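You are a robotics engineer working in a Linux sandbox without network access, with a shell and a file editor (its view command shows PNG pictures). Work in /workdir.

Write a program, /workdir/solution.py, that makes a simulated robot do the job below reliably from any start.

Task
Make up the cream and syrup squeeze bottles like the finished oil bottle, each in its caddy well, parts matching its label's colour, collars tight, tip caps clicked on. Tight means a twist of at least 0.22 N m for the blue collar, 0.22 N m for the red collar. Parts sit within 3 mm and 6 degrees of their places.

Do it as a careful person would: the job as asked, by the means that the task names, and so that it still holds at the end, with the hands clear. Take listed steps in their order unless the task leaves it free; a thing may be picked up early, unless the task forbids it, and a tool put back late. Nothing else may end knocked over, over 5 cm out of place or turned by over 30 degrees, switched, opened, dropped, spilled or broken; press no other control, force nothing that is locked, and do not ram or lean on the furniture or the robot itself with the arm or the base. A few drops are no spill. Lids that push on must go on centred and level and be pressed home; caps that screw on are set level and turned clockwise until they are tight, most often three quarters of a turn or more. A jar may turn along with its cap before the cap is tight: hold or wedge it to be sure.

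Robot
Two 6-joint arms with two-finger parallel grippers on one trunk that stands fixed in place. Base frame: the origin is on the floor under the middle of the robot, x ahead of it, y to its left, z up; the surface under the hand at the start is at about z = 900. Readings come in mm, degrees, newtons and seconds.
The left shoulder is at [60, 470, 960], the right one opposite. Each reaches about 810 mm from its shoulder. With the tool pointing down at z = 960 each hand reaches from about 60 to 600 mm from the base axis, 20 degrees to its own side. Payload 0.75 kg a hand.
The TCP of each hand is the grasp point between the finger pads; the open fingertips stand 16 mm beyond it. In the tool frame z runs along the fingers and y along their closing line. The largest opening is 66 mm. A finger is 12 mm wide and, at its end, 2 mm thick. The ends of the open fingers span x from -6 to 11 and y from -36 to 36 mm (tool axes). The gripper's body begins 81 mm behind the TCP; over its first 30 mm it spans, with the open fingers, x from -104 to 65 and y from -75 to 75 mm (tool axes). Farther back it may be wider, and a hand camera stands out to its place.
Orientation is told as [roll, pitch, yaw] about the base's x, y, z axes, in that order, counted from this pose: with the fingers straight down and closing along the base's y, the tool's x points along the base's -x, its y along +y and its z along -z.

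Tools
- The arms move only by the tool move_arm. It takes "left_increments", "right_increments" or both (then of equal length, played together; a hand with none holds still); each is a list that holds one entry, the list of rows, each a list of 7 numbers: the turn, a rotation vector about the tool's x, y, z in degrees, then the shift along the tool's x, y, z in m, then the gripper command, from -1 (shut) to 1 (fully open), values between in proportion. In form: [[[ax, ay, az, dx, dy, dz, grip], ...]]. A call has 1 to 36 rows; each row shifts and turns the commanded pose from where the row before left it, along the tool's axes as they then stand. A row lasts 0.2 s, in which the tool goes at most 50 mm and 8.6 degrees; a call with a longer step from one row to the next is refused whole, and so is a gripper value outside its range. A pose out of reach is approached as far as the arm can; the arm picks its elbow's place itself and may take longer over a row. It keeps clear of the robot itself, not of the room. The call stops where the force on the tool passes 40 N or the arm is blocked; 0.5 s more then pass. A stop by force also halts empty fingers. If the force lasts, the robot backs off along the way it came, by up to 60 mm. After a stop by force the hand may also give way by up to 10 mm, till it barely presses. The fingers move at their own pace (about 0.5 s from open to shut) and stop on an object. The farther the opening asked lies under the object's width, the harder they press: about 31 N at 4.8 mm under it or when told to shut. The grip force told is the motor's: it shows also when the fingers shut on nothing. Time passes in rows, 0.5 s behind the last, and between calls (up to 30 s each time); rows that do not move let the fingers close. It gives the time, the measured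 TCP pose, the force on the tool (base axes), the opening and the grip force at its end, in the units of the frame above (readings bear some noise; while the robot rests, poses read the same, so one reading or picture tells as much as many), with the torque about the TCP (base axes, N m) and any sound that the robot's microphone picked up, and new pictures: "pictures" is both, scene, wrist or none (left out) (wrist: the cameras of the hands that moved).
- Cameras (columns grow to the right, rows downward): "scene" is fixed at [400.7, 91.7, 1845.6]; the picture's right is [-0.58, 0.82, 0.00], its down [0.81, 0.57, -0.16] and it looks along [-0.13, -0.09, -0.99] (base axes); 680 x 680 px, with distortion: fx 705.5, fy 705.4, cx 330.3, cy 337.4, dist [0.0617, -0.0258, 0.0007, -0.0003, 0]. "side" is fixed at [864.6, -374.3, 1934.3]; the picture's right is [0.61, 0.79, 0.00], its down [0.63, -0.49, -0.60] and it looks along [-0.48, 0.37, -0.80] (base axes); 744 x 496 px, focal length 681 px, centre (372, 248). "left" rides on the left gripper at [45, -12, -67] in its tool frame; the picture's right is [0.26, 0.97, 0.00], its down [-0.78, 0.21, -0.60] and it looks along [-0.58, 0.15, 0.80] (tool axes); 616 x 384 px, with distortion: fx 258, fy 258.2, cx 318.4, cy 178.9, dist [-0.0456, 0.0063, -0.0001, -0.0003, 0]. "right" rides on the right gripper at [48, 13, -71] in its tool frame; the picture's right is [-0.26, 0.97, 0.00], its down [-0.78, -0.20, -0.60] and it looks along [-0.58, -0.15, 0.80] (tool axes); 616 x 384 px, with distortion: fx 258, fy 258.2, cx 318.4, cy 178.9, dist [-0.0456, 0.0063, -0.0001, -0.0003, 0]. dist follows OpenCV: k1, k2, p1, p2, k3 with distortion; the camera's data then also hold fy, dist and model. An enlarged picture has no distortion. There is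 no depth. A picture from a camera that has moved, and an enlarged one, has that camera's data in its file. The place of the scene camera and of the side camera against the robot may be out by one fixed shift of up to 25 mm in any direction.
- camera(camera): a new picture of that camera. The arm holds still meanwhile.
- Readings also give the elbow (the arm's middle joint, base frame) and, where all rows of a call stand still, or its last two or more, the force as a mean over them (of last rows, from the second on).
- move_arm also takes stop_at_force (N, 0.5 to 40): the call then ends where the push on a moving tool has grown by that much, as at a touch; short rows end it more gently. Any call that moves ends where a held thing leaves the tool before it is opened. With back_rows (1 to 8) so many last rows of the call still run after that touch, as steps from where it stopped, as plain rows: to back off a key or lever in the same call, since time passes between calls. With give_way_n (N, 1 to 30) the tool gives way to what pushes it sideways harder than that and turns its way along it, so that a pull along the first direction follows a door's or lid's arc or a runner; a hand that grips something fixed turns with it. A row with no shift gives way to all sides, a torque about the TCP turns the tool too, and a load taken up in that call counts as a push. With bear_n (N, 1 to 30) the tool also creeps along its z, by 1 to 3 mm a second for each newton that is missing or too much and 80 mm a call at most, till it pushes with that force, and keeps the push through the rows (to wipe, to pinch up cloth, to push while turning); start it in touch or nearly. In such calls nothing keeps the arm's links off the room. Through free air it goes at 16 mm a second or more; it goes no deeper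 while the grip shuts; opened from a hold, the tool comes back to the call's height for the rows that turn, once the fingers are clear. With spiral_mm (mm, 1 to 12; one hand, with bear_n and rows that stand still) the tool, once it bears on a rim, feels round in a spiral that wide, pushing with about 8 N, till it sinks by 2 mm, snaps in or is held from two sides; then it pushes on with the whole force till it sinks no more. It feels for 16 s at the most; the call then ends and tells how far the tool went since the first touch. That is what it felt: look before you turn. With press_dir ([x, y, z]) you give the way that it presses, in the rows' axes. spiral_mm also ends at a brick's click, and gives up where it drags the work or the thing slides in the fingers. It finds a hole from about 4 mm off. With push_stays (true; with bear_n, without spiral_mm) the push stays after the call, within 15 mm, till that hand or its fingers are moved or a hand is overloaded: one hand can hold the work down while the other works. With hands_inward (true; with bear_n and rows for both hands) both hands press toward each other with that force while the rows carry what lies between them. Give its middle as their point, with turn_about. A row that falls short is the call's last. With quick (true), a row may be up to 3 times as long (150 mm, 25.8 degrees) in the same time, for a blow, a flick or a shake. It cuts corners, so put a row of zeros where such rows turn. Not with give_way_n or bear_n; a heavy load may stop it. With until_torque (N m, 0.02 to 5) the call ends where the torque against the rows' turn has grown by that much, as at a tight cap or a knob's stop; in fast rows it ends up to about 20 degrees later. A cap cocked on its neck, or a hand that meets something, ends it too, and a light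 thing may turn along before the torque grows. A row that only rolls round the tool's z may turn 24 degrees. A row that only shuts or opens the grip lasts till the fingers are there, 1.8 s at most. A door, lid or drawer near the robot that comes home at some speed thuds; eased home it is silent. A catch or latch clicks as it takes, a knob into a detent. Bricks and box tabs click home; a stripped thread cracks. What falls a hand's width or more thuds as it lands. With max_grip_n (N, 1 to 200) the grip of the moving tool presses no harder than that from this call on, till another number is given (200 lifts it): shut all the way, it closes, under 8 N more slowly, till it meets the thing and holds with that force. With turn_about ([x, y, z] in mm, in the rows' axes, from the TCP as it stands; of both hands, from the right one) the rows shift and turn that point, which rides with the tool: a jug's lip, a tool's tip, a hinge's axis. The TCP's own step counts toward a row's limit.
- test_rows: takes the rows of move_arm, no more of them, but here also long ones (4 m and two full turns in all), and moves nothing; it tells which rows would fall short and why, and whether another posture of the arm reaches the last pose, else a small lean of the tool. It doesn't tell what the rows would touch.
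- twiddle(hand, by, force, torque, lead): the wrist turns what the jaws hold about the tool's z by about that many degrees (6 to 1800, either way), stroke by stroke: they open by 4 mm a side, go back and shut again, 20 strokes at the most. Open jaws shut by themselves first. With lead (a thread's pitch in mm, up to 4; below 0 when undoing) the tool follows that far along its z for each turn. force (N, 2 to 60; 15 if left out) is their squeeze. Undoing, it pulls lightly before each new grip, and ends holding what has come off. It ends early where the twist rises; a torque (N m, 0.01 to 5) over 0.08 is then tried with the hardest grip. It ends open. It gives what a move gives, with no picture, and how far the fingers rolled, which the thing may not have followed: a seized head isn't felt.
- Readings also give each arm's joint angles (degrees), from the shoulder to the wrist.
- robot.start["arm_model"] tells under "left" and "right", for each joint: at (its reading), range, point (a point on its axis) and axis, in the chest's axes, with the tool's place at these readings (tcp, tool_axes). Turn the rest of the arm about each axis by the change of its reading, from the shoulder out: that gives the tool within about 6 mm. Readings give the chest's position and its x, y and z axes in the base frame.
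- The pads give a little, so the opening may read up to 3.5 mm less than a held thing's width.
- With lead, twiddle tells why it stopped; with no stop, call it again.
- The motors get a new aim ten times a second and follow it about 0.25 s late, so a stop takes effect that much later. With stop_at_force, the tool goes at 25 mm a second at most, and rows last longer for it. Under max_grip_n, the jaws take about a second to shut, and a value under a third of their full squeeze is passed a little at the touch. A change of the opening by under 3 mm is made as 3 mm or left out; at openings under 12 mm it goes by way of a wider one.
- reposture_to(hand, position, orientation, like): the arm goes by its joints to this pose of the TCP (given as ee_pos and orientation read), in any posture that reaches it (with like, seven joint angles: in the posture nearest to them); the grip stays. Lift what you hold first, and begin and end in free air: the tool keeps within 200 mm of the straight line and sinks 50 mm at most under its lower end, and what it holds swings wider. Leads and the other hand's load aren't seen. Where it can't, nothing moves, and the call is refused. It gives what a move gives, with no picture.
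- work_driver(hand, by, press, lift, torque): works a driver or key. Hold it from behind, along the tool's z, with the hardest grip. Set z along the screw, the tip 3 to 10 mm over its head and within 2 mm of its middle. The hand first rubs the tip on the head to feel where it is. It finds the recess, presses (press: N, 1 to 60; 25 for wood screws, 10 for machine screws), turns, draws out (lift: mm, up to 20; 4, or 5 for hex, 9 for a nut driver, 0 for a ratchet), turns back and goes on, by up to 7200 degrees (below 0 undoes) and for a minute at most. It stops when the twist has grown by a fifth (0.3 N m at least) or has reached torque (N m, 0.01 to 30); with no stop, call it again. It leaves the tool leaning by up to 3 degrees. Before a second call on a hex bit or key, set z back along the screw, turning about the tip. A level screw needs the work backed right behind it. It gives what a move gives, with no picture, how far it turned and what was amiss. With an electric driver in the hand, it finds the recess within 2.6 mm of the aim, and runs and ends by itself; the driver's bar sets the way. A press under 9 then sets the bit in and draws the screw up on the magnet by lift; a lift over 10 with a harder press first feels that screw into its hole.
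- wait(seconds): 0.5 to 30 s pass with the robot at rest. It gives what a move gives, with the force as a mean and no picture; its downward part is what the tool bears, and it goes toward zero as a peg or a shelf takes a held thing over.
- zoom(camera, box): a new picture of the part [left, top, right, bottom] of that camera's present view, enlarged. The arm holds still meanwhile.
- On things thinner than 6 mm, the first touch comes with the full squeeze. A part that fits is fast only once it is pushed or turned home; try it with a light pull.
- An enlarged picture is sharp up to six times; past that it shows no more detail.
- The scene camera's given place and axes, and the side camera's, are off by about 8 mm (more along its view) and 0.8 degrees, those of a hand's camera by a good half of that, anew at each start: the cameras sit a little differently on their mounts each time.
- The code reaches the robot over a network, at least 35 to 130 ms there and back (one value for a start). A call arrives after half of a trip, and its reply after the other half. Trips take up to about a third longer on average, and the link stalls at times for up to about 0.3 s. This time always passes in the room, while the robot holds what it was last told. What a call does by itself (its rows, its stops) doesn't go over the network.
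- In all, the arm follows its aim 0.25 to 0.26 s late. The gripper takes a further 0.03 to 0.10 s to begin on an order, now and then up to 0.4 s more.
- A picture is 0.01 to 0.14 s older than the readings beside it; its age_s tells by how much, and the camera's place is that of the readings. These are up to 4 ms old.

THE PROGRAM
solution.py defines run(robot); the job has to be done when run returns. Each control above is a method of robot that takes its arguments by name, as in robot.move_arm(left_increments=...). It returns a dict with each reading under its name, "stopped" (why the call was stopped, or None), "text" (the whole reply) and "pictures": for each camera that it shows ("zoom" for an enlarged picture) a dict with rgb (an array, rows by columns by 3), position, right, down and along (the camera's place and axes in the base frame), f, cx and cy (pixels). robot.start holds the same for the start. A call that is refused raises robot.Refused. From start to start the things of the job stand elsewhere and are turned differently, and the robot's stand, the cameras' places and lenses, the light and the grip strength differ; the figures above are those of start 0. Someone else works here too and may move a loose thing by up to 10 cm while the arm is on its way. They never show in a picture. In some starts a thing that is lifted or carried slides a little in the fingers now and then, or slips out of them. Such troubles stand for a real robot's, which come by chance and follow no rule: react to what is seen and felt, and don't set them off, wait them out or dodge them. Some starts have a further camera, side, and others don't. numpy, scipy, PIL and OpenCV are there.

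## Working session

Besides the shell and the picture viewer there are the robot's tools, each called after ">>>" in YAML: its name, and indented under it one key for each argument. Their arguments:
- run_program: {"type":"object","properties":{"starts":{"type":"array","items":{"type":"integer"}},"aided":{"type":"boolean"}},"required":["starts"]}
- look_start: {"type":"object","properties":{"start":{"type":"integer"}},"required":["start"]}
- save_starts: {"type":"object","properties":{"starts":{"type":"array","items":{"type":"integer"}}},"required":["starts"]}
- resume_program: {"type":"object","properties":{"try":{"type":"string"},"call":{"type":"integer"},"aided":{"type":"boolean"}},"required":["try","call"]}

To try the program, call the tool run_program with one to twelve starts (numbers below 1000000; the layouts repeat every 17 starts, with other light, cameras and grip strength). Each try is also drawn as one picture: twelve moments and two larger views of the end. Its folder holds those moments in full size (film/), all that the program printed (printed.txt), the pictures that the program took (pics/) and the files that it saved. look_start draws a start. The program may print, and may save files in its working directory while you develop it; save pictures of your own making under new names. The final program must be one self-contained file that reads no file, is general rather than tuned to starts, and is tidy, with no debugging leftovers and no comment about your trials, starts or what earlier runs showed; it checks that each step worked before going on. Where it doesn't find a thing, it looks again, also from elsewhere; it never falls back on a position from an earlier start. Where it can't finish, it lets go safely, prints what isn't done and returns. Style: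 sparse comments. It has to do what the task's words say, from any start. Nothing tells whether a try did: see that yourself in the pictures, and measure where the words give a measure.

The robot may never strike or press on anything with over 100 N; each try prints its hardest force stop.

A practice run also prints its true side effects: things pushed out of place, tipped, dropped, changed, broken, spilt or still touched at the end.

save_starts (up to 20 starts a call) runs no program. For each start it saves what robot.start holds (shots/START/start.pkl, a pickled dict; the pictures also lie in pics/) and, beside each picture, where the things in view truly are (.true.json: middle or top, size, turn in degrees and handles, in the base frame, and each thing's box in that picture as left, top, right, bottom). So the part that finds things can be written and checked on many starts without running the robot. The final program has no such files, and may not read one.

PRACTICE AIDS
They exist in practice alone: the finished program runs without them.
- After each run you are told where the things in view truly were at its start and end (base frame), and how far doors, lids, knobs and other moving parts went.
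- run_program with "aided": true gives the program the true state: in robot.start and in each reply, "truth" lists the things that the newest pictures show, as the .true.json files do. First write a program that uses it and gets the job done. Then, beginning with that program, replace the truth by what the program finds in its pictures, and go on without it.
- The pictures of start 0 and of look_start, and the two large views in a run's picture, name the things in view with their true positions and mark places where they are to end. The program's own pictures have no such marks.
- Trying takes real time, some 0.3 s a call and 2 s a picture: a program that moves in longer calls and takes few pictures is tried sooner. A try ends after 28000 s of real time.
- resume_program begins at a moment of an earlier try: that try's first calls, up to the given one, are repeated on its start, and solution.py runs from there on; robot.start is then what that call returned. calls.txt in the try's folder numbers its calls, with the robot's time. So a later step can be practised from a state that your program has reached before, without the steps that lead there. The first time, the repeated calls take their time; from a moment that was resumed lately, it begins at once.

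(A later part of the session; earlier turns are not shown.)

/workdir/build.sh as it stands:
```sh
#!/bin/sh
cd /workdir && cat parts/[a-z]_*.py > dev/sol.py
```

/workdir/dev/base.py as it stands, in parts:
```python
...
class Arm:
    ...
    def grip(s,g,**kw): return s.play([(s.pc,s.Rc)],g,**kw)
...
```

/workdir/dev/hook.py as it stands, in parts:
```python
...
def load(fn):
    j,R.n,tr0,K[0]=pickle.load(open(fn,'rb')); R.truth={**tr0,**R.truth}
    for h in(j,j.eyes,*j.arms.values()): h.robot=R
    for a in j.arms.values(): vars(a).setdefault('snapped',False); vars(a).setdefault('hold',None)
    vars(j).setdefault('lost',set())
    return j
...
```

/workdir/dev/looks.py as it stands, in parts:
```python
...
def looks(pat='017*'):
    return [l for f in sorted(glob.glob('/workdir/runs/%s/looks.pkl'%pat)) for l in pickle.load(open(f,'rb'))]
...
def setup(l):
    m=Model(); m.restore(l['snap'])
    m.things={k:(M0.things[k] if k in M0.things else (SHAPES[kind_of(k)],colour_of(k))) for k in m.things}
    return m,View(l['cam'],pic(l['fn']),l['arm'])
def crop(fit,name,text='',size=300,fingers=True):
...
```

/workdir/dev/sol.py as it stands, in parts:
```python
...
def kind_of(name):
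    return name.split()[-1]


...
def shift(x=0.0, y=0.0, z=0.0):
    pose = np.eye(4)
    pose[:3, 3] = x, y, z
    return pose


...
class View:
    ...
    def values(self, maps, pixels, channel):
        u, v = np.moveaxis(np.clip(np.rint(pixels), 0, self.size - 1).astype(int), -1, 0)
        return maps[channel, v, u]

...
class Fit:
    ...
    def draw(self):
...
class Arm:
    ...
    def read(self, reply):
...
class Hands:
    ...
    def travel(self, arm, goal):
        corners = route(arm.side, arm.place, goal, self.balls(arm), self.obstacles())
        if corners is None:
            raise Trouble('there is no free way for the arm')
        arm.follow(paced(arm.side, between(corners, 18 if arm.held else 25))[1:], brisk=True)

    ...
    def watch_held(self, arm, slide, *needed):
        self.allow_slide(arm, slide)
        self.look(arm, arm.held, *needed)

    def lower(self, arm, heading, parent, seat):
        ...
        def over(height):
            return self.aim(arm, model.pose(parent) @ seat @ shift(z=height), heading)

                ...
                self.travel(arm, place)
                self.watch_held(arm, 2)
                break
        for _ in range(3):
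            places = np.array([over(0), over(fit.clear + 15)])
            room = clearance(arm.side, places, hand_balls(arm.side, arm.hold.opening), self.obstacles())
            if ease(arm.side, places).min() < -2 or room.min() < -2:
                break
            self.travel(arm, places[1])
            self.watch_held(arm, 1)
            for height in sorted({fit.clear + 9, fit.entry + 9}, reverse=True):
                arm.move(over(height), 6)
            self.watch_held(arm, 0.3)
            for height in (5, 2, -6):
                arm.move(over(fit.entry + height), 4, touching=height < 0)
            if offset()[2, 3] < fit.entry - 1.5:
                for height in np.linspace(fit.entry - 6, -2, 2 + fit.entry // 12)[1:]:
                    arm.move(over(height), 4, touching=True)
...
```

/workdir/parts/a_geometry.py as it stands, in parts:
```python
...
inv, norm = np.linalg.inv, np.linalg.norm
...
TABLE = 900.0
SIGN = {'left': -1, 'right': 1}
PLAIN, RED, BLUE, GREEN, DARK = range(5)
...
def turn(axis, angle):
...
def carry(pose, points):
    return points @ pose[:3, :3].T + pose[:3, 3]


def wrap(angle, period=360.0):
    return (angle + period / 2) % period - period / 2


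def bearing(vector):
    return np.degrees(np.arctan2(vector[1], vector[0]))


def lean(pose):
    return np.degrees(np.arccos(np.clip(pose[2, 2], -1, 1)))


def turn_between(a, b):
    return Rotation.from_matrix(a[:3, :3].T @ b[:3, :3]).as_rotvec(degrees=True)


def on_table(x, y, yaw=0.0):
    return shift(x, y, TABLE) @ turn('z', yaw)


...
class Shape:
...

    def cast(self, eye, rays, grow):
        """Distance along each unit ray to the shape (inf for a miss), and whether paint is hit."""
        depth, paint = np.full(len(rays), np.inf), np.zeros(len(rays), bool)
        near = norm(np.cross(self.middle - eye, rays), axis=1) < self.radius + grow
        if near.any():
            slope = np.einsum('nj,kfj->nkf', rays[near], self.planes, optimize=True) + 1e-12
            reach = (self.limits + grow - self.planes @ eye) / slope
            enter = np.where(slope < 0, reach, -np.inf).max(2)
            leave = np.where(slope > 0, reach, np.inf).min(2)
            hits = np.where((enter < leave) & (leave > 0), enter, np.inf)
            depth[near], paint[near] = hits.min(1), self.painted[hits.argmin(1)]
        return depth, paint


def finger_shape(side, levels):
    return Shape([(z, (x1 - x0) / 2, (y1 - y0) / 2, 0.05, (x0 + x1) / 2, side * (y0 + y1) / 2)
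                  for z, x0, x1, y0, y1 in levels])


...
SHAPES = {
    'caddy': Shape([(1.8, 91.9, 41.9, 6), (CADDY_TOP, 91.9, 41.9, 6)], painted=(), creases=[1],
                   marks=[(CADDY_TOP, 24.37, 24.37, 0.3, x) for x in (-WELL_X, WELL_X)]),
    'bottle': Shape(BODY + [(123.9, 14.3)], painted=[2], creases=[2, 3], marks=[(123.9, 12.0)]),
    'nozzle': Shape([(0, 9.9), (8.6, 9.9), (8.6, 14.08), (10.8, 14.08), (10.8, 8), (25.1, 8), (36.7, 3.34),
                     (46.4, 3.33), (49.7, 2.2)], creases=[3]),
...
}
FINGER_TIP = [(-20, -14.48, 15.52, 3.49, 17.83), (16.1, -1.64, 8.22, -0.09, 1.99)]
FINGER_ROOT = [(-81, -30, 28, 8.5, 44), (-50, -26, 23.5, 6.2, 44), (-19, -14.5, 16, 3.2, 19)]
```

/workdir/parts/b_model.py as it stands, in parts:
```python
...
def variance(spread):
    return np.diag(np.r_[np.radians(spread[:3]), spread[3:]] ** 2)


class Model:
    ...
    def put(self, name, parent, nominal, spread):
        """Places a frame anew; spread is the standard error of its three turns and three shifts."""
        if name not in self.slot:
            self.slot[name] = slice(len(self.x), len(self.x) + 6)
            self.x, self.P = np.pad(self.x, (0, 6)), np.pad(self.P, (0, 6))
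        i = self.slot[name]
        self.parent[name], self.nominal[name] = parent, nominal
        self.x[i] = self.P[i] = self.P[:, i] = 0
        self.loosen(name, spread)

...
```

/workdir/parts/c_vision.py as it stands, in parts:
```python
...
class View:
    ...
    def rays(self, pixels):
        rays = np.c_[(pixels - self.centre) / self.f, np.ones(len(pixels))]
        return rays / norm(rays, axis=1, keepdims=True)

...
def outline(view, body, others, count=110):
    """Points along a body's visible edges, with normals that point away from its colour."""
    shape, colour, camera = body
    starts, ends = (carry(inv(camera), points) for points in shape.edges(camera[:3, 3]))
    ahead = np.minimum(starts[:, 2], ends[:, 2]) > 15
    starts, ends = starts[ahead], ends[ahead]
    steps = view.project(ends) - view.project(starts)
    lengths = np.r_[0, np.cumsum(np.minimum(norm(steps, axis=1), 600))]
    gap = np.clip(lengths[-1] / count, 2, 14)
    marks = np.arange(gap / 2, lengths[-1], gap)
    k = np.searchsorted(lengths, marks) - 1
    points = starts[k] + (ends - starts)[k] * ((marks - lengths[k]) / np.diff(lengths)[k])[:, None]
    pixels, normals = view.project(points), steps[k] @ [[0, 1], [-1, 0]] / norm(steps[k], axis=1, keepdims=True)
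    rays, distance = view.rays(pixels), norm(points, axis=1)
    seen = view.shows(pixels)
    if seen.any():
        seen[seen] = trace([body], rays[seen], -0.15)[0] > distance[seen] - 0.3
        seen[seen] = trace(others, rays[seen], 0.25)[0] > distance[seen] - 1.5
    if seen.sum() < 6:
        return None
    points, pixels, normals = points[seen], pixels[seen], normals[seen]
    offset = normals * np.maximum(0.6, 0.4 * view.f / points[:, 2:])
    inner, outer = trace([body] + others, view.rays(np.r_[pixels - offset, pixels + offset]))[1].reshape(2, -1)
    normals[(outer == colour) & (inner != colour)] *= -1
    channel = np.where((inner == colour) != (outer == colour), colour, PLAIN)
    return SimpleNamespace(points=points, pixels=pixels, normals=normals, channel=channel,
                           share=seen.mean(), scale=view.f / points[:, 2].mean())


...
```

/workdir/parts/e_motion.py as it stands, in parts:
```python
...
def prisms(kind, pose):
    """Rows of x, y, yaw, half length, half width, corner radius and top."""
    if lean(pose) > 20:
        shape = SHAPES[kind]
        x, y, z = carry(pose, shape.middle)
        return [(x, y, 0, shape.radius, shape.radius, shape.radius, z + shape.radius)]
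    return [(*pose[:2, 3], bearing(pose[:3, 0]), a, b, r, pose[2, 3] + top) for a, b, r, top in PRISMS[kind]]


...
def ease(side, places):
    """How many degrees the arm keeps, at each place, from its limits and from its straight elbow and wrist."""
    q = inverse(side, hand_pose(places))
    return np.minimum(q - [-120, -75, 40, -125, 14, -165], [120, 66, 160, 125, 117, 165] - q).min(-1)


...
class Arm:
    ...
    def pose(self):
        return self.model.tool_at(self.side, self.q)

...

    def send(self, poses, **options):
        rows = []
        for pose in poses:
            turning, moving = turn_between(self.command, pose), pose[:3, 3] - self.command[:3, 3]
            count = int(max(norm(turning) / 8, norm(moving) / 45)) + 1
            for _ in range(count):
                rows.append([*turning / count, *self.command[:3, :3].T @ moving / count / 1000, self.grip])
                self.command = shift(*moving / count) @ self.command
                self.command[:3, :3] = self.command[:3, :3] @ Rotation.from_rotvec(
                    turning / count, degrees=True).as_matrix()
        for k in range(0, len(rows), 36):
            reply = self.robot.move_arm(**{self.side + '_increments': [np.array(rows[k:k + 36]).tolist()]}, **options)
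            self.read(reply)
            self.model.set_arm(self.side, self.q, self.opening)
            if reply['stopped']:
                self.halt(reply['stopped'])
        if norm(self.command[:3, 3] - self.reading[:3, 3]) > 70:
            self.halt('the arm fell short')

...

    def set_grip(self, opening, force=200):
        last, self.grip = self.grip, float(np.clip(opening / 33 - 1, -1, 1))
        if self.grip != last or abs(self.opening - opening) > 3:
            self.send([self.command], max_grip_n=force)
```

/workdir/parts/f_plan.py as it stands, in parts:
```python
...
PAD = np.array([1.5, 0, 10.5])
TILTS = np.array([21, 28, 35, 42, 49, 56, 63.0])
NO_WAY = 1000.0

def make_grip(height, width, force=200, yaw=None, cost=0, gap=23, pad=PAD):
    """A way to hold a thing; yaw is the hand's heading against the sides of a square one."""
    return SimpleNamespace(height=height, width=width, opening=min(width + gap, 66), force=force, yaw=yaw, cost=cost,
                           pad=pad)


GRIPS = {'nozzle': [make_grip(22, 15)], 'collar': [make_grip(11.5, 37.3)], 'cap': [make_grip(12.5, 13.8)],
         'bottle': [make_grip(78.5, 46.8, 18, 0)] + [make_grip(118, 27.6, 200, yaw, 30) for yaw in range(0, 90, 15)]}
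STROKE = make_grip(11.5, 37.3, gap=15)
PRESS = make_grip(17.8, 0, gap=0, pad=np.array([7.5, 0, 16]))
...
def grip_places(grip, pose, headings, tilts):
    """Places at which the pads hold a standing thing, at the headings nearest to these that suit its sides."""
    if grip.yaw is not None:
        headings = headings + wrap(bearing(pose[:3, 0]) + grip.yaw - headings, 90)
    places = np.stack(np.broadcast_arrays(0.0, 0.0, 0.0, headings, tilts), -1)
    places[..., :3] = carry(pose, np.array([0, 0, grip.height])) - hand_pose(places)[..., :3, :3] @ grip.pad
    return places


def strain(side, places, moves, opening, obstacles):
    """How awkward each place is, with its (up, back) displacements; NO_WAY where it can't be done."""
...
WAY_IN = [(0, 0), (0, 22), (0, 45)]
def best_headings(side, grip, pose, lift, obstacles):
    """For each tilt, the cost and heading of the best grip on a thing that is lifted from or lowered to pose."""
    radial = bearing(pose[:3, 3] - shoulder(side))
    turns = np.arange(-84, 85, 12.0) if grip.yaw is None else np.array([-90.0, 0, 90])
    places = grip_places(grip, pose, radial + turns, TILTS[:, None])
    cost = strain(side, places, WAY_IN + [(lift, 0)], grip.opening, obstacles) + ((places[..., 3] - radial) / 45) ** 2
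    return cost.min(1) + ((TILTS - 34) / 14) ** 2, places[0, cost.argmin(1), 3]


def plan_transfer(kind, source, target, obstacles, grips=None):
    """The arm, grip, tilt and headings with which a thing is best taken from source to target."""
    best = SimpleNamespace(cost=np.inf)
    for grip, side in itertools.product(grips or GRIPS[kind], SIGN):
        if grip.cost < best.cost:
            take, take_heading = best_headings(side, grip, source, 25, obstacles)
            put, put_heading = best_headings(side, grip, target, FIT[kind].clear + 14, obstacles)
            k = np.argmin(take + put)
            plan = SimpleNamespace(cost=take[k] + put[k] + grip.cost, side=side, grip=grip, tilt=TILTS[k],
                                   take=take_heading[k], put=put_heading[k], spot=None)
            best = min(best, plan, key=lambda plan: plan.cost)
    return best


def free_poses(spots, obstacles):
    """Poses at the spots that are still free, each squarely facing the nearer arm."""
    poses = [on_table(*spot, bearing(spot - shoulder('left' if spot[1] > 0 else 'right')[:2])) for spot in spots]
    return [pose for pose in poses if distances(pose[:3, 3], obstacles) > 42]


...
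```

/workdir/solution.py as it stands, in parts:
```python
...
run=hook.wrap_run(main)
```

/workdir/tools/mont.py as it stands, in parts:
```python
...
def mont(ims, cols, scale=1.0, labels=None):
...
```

View /workdir/view/a.png

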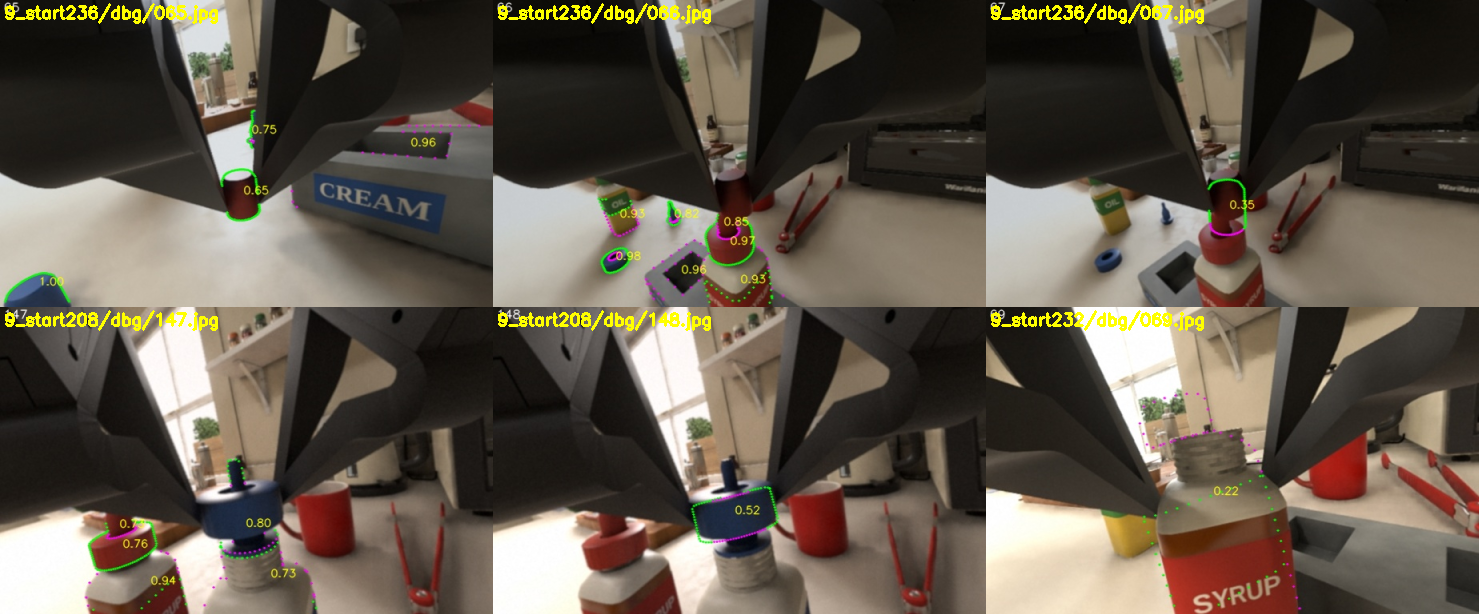

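```bash
cd /workdir && mkdir -p bak/v4 && cp parts/* bak/v4/ && python - <<'E'
s=open('/workdir/dev/sol.py').read()
a=s.replace("""            self.travel(arm, places[1])
            self.watch_held(arm, 1)""","""            self.travel(arm, places[1])
            self.watch_held(arm, 1, 'caddy')""")
assert a!=s
open('/workdir/dev/sol.py','w').write(a); open('/workdir/bak/v4/sol.py','w').write(a)
E
df -h /workdir | tail -1; du -sh runs; python - <<'E'
import pickle
L=pickle.load(open('/workdir/runs/020_start231/log.pkl','rb'))
print([(r.get('right_grip_width'),r.get('right_gripper_force')) for k,kw,r in L if k=='move_arm'])
E
cd dev; (timeout 570 python replay.py ../runs/019_start236 ../runs/019_start208 ../runs/019_start235 2>&1 | grep -v Trouble) & (timeout 570 python replay.py ../runs/019_start232 ../runs/019_start229 ../runs/019_start221 2>&1 | grep -v Trouble); wait
```

```text
/dev/vda        252G  9.5G   72G  12% /
7.7G	runs
[(66.0, 0.2), (66.0, 0.0), (66.0, 0.1), (66.0, 0.0), (66.0, 0.1), (66.0, 0.2), (46.5, 33.1), (46.5, 32.9), (0.0, 22.8)]
Both bottles are made up.
../runs/019_start236 565 565 114
diverged AssertionError((39, 'move_arm', 'camera'))
../runs/019_start208 39 705 7
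diverged AssertionError((485, 'move_arm', 'camera'))
../runs/019_start235 485 486 98
Both bottles are made up.
../runs/019_start232 788 788 179
diverged AssertionError((58, 'move_arm', 'camera'))
../runs/019_start229 58 507 14
diverged AssertionError((473, 'move_arm', 'camera'))
../runs/019_start221 473 515 93
```

```bash
cd /workdir/dev && cat > s3.py <<'E'
from looks import *
L=[l for l in looks('01[79]*') if l['held'] and l['held'][0] in l['names']]
print(len(L))
def fill(fit,name):
    line=fit.lines[name]; v=fit.view
    inner=v.values(v.maps,line.pixels-np.clip(2.5*line.scale,2.5,8)*line.normals,line.channel)[line.channel!=PLAIN]
    return (inner>0.2).mean() if len(inner)>3 else np.nan
out=[];ims=[]
for l in L:
    n=l['held'][0]; m,v=setup(l); f=Fit(m,v,[n]); 
    if not f.draw(): continue
    fl=fill(f,n); q=f.run().get(n,0)
    if q<0.62: ims.append(crop(f,n,'%s %d q%.2f f%.2f'%(l['d'][-3:],l['n'],q,fl),250,False))
    row=[q,fl]
    for d in (5,9):
        m,v=setup(l); m.nominal[n]=m.nominal[n]@shift(z=d); f=Fit(m,v,[n])
        if f.draw(): fl=fill(f,n); row+=[f.run().get(n,0),fl]
        else: row+=[np.nan]*2
    out.append((kind_of(n),row))
for k in PARTS:
    a=np.array([r for kk,r in out if kk==k]); print(k,len(a)); print(np.nanpercentile(a,[0,2,10,50,90,98],axis=0).T)
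print(len(ims)); cv2.imwrite('/workdir/view/a.png',mont(ims[:18],6,1))
E
timeout 570 python s3.py
```

```text
(no output)
```

View /workdir/view/a.png

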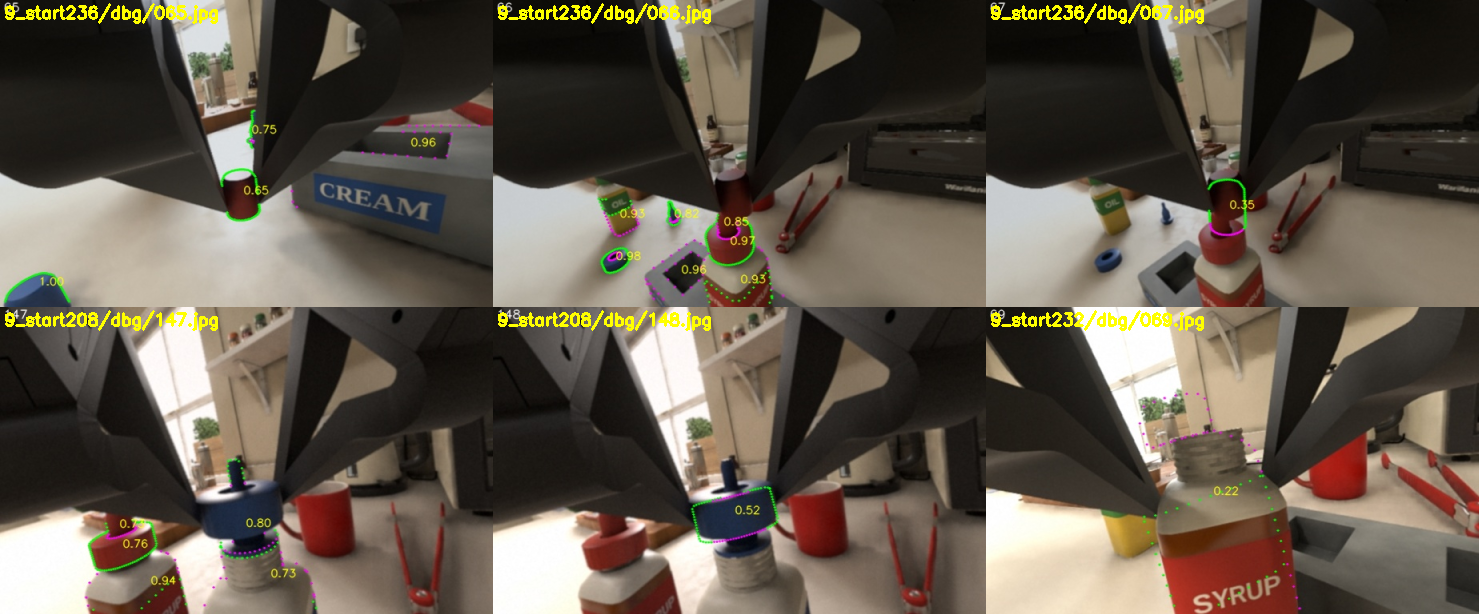

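```bash
cd /workdir/dev && sed -i "s/^L=\[l for l in looks('01\[79\]\*') if l\['held'\] and l\['held'\]\[0\] in l\['names'\]\]/L=[l for l in looks(sys.argv[1]) if l['held'] and l['held'][0] in l['names'] and 'bottle' not in l['held'][0]][:150]/; s/for d in (5,9):/for d in (6,):/; s/for k in PARTS:/for k in PARTS[1:]:/; s#view/a.png'#view/a%s.png'%sys.argv[1][:3]#" s3.py && (time timeout 560 python -u s3.py '017*' > s3a.out 2>&1 &  timeout 560 python -u s3.py '019*' > s3b.out 2>&1; wait); cat s3a.out s3b.out; uptime
```

```text
150
nozzle 46
[[ 0.61  0.65  0.72  0.9   0.96  0.97]
 [ 0.67  0.68  0.73  1.    1.    1.  ]
 [-0.24 -0.03  0.11  0.72  0.94  0.95]
 [ 0.37  0.44  0.53  0.72  0.81  0.85]]
collar 51
[[ 0.77  0.82  0.84  0.91  0.95  0.96]
 [ 0.81  0.84  0.97  1.    1.    1.  ]
 [-0.49 -0.4   0.21  0.62  0.95  0.96]
 [ 0.48  0.5   0.52  0.57  0.65  0.73]]
cap 53
[[ 0.3   0.72  0.79  0.89  0.99  1.  ]
 [ 0.68  0.69  0.75  0.97  1.    1.  ]
 [-0.16  0.18  0.22  0.81  0.99  1.  ]
 [ 0.42  0.46  0.48  0.53  0.57  0.6 ]]
2
134
nozzle 40
[[0.47 0.7  0.81 0.89 0.96 0.98]
 [0.77 0.78 0.87 1.   1.   1.  ]
 [0.02 0.07 0.16 0.7  0.89 0.94]
 [0.39 0.48 0.58 0.7  0.81 0.85]]
collar 42
[[ 0.7   0.7   0.75  0.87  0.94  0.98]
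 [ 0.75  0.76  0.83  0.92  1.    1.  ]
 [-0.33 -0.22  0.2   0.55  0.92  0.97]
 [ 0.41  0.45  0.48  0.54  0.64  0.72]]
cap 52
[[0.38 0.49 0.71 0.87 0.97 0.99]
 [0.5  0.56 0.61 1.   1.   1.  ]
 [0.19 0.2  0.23 0.53 0.96 0.98]
 [0.33 0.35 0.42 0.53 0.67 1.  ]]
4
 11:44:31 up  7:19,  0 users,  load average: 2.49, 1.71, 1.29
real	2m15.116s
user	2m12.107s
sys	0m1.108s
```

```bash
cd /workdir && python -c "
import cv2,numpy as np
a=[cv2.imread('view/a01%d.png'%k) for k in (7,9)]; print([x.shape for x in a]); w=max(x.shape[1] for x in a)
cv2.imwrite('view/a.png',np.vstack([np.pad(x,((0,0),(0,w-x.shape[1]),(0,0))) for x in a]))"
```

```text
[(250, 1500, 3), (250, 1500, 3)]
```

View /workdir/view/a.png

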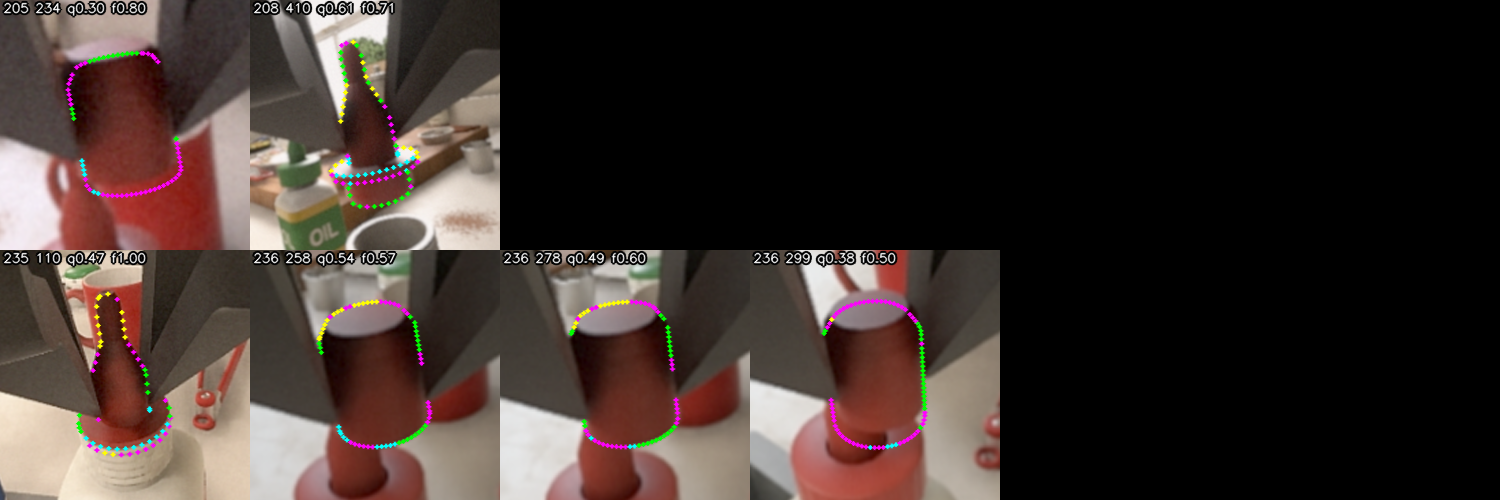

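```bash
cd /workdir && python - <<'E'
p='parts/a_geometry.py'; s=open(p).read()
old=s[s.index("    def cast(self"):s.index("def finger_shape")]
new='''    def cast(self, eye, rays, grow):
        """Distance along each unit ray to the shape (inf for a miss) and the paint hit: 1, 0 or, in glare, -1."""
        depth, paint = np.full(len(rays), np.inf), np.zeros(len(rays), int)
        near = norm(np.cross(self.middle - eye, rays), axis=1) < self.radius + grow
        if near.any():
            slope = np.einsum('nj,kfj->nkf', rays[near], self.planes, optimize=True) + 1e-12
            reach = (self.limits + grow - self.planes @ eye) / slope
            enter = np.where(slope < 0, reach, -np.inf).max(2)
            leave = np.where(slope > 0, reach, np.inf).min(2)
            hits = np.where((enter < leave) & (leave > 0), enter, np.inf)
            first = np.arange(len(hits)), hits.argmin(1)
            grazed_top = (enter == reach[..., -1])[first] & (rays[near, 2] > -0.6)
            depth[near], paint[near] = hits[first], self.painted[first[1]] * np.where(grazed_top, -1, 1)
        return depth, paint


'''
s=s.replace(old,new); open(p,'w').write(s)
p='parts/c_vision.py'; s=open(p).read()
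s=s.replace("channel = np.where((inner == colour) != (outer == colour), colour, PLAIN)","channel = np.where(((inner == colour) != (outer == colour)) & (np.minimum(inner, outer) >= 0), colour, PLAIN)")
open(p,'w').write(s)
E
./build.sh; cd dev;  (timeout 560 python -u s3.py '017*' > s3a.out 2>&1 &  timeout 560 python -u s3.py '019*' > s3b.out 2>&1; wait); cat s3a.out s3b.out; cd ..; python -c "
import cv2,numpy as np
a=[cv2.imread('view/a01%d.png'%k) for k in (7,9)]; w=max(x.shape[1] for x in a)
cv2.imwrite('view/a.png',np.vstack([np.pad(x,((0,0),(0,w-x.shape[1]),(0,0))) for x in a]))"
```

```text
150
nozzle 46
[[ 0.64  0.66  0.74  0.91  0.96  0.98]
 [ 0.76  0.77  0.87  1.    1.    1.  ]
 [-0.2  -0.03  0.13  0.72  0.94  0.95]
 [ 0.4   0.46  0.56  0.74  0.84  0.9 ]]
collar 51
[[ 0.78  0.79  0.84  0.9   0.95  0.96]
 [ 0.89  0.95  1.    1.    1.    1.  ]
 [-0.4   0.22  0.3   0.62  0.94  0.96]
 [ 0.74  0.76  0.78  0.82  0.89  0.93]]
cap 53
[[0.25 0.46 0.81 0.95 0.99 1.  ]
 [0.96 0.98 1.   1.   1.   1.  ]
 [0.25 0.26 0.31 0.84 0.99 1.  ]
 [0.61 0.63 0.65 0.71 0.79 0.81]]
2
134
nozzle 40
[[ 0.49  0.7   0.81  0.89  0.96  0.97]
 [ 0.85  0.85  0.89  1.    1.    1.  ]
 [-0.05  0.03  0.17  0.7   0.9   0.92]
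 [ 0.41  0.5   0.63  0.75  0.87  0.89]]
collar 42
[[0.76 0.77 0.8  0.88 0.96 0.98]
 [0.82 0.82 0.88 1.   1.   1.  ]
 [0.19 0.2  0.26 0.59 0.94 0.96]
 [0.65 0.68 0.73 0.79 0.84 0.87]]
cap 52
[[ 0.68  0.7   0.82  0.93  0.98  1.  ]
 [ 0.85  0.93  0.95  1.    1.    1.  ]
 [-0.27  0.22  0.26  0.59  0.96  1.  ]
 [ 0.35  0.45  0.49  0.65  0.82  1.  ]]
1
```

View /workdir/view/a.png

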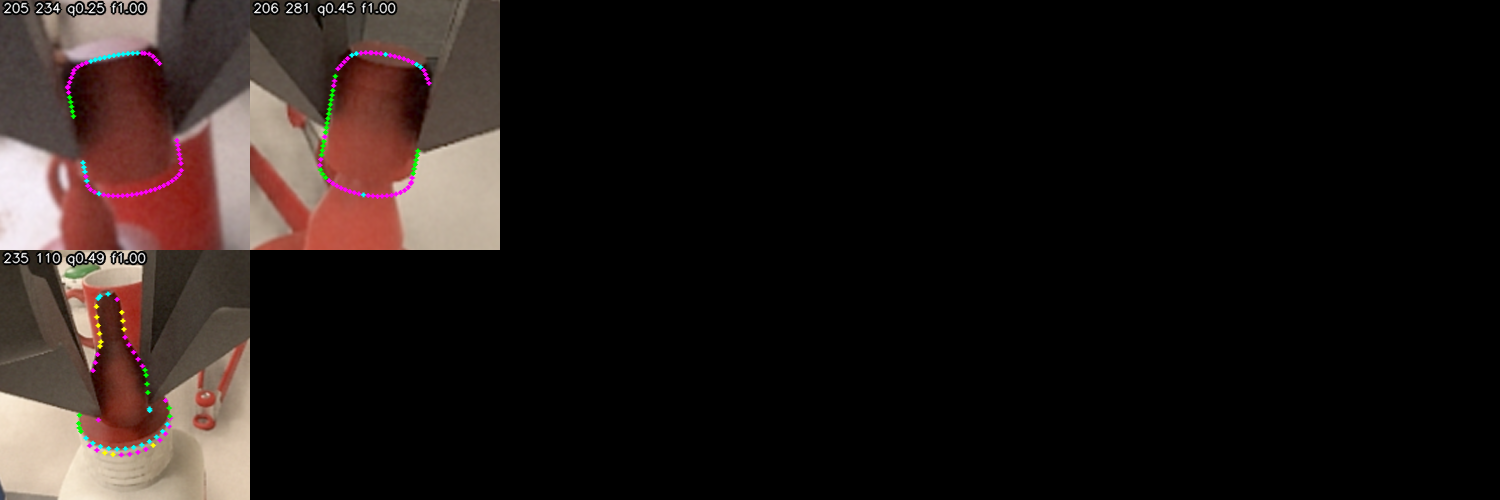

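```bash
cd /workdir && python - <<'E'
def edit(p,*pairs):
    s=open(p).read()
    for a,b in pairs:
        assert s.count(a)==1,(p,a,s.count(a))
        s=s.replace(a,b)
    open(p,'w').write(s)
edit('parts/a_geometry.py',
('''def turn_between(a, b):''','''def lies(pose):
    return lean(pose) > 45


def pitch(pose, headings):
    """How far a thing's axis leans toward these headings."""
    toward = norm(pose[:2, 2]) * np.cos(np.radians(headings - bearing(pose[:3, 2])))
    return np.degrees(np.arctan2(toward, pose[2, 2]))


def turn_between(a, b):'''),
('''FINGER_TIP = ''','''# How a thing lies on the counter when it has fallen over.
FALLEN = {'bottle': shift(-62, 0, 23.57) @ turn('y', 90), 'nozzle': shift(-22, 0, 16.6) @ turn('y', 107),
          'cap': shift(-9, 0, 7.4) @ turn('y', 90)}
FINGER_TIP = '''))
edit('parts/b_model.py',
('''        i = self.slot[name]
        self.P[i, i] += variance(spread)
''','''        """Adds to a frame's errors: along its own axes if it has a parent, else along the base's."""
        i, axes = self.slot[name], np.kron(np.eye(2), np.eye(3) if self.parent[name] else self.nominal[name][:3, :3])
        self.P[i, i] += axes.T @ variance(spread) @ axes
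'''))
edit('parts/f_plan.py',
('''def make_grip(height, width, force=200, yaw=None, cost=0, gap=23, pad=PAD):
    """A way to hold a thing; yaw is the hand's heading against the sides of a square one."""
    return SimpleNamespace(height=height, width=width, opening=min(width + gap, 66), force=force, yaw=yaw, cost=cost,
                           pad=pad)
''','''def make_grip(height, width, yaw=None, cost=0, gap=23, pad=PAD, tilts=TILTS, turns=np.arange(-84, 85, 12.0)):
    """A way to hold a thing; tilts count from its axis, yaw from the sides of a square one, turns from the arm."""
    return SimpleNamespace(height=height, width=width, opening=min(width + gap, 66), yaw=yaw, cost=cost, pad=pad,
                           tilts=tilts, turns=turns if yaw is None else np.array([-90.0, 0, 90]))
'''),
('''[make_grip(78.5, 46.8, 18, 0)] + [make_grip(118, 27.6, 200, yaw, 30) for yaw in range(0, 90, 15)]}
''','''[make_grip(78.5, 46.6, 0)] + [make_grip(118, 27.6, yaw, 30) for yaw in range(0, 90, 15)]}
RIGHTING = {kind: [make_grip(height, width, tilts=np.arange(-175, 180, 10.0), turns=np.arange(-160, 161, 20.0))]
            for kind, height, width in (('bottle', 60, 46.6), ('nozzle', 22, 15), ('cap', 12.5, 13.8))}
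'''),
('''    """Places at which the pads hold a standing thing, at the headings nearest to these that suit its sides."""
    if grip.yaw is not None:
''','''    """Places at which the pads hold a thing, at the headings nearest to these that suit its sides."""
    if lies(pose):
        headings = headings + wrap(bearing(pose[:3, 2]) - headings, 180)
        tilts = wrap(tilts - pitch(pose, headings))
    elif grip.yaw is not None:
'''),
('''    turns = np.arange(-84, 85, 12.0) if grip.yaw is None else np.array([-90.0, 0, 90])
    places = grip_places(grip, pose, radial + turns, TILTS[:, None])
    cost = strain(side, places, WAY_IN + [(lift, 0)], grip.opening, obstacles) + ((places[..., 3] - radial) / 45) ** 2
    return cost.min(1) + ((TILTS - 34) / 14) ** 2, places[0, cost.argmin(1), 3]
''','''    places = grip_places(grip, pose, radial + (np.array([-90, 90]) if lies(pose) else grip.turns), grip.tilts[:, None])
    cost = strain(side, places, WAY_IN + [(lift, 0)], grip.opening, obstacles)
    cost += ((places[..., 3] - radial) / 45) ** 2 + ((abs(places[..., 4]) - 34) / 14) ** 2
    return cost.min(1), places[0, cost.argmin(1), 3]
'''),
("side=side, grip=grip, tilt=TILTS[k],","side=side, grip=grip, tilt=grip.tilts[k],"))
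edit('parts/e_motion.py',
('''    if lean(pose) > 20:
        shape = SHAPES[kind]
        x, y, z = carry(pose, shape.middle)
        return [(x, y, 0, shape.radius, shape.radius, shape.radius, z + shape.radius)]
''','''    if lies(pose):
        shape = SHAPES[kind]
        half = shape.rings[..., 1].max()
        return [(*carry(pose, shape.middle)[:2], bearing(pose[:3, 2]), shape.height / 2, half, 1, TABLE + 2 * half)]
'''),
('''    return np.minimum(q - [-120, -75, 40, -125, 14, -165], [120, 66, 160, 125, 117, 165] - q).min(-1)''',
'''    spare = np.minimum(q - [-120, -75, 40, -125, 14, -165], [120, 66, 160, 125, 117, 165] - q).min(-1)
    return np.minimum(spare, 90 - abs(places[..., 4]))'''),
('''    def set_grip(self, opening, force=200):''','''    def set_grip(self, opening):'''),
('''self.send([self.command], max_grip_n=force)''','''self.send([self.command])'''),
('''    def send(self, poses, **options):''','''    def send(self, poses):'''),
(""".tolist()]}, **options)""",""".tolist()]})"""))
E
./build.sh; cat > dev/t17.py <<'E'
from dbg import *
rng=np.random.default_rng(1)
spots=[np.array(s,float) for s in [(330,0),(330,120),(330,-120),(420,200),(420,-200),(330,260),(330,-260)]]
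for kind in('bottle','nozzle','cap'):
    t0=time.time(); res=[]
    for k in range(24):
        src=on_table(rng.uniform(300,560),rng.uniform(-330,330),rng.uniform(-180,180))@FALLEN[kind]
        ps=[plan_transfer(kind,src,p,[],RIGHTING[kind]) for p in free_poses(spots,[])]
        p=min(ps,key=lambda p:p.cost)
        tk=min(best_headings(s,RIGHTING[kind][0],src,25,[])[0].min() for s in SIGN)
        res.append('%s%d/%d'%('' if p.cost<NO_WAY else '*',p.tilt if p.cost<NO_WAY else tk,p.cost))
    print(kind,'%.0fs'%(time.time()-t0),' '.join(res))
E
cd dev; python t17.py
```

```text
bottle 12s -35/6 *2/1001 *0/1001 45/4 65/7 45/4 -35/4 -35/5 *1/1002 -35/5 65/10 -45/5 *1/1002 -55/6 45/5 -35/4 -35/6 65/13 45/6 *0/1001 55/4 75/15 -35/5 *0/1001
nozzle 13s *0/1004 *0/1005 *3/1004 *1/1006 *3/1006 *0/1004 *2/1005 *3/1005 *0/1004 *0/1004 *0/1005 *0/1005 *1/1005 *0/1005 *2/1004 *0/1005 *2/1005 *0/1004 *1/1004 *0/1005 *0/1006 *0/1005 *0/1005 *0/1006
cap 13s *1/1002 -45/4 *1000/1001 *2/1003 -45/4 -45/5 *1/1002 -45/5 -45/6 *0/1001 -45/5 45/11 -45/4 -45/8 *1000/1003 -45/9 -45/5 *2/1002 55/22 -45/9 *3/1001 55/19 45/8 *0/1001
```

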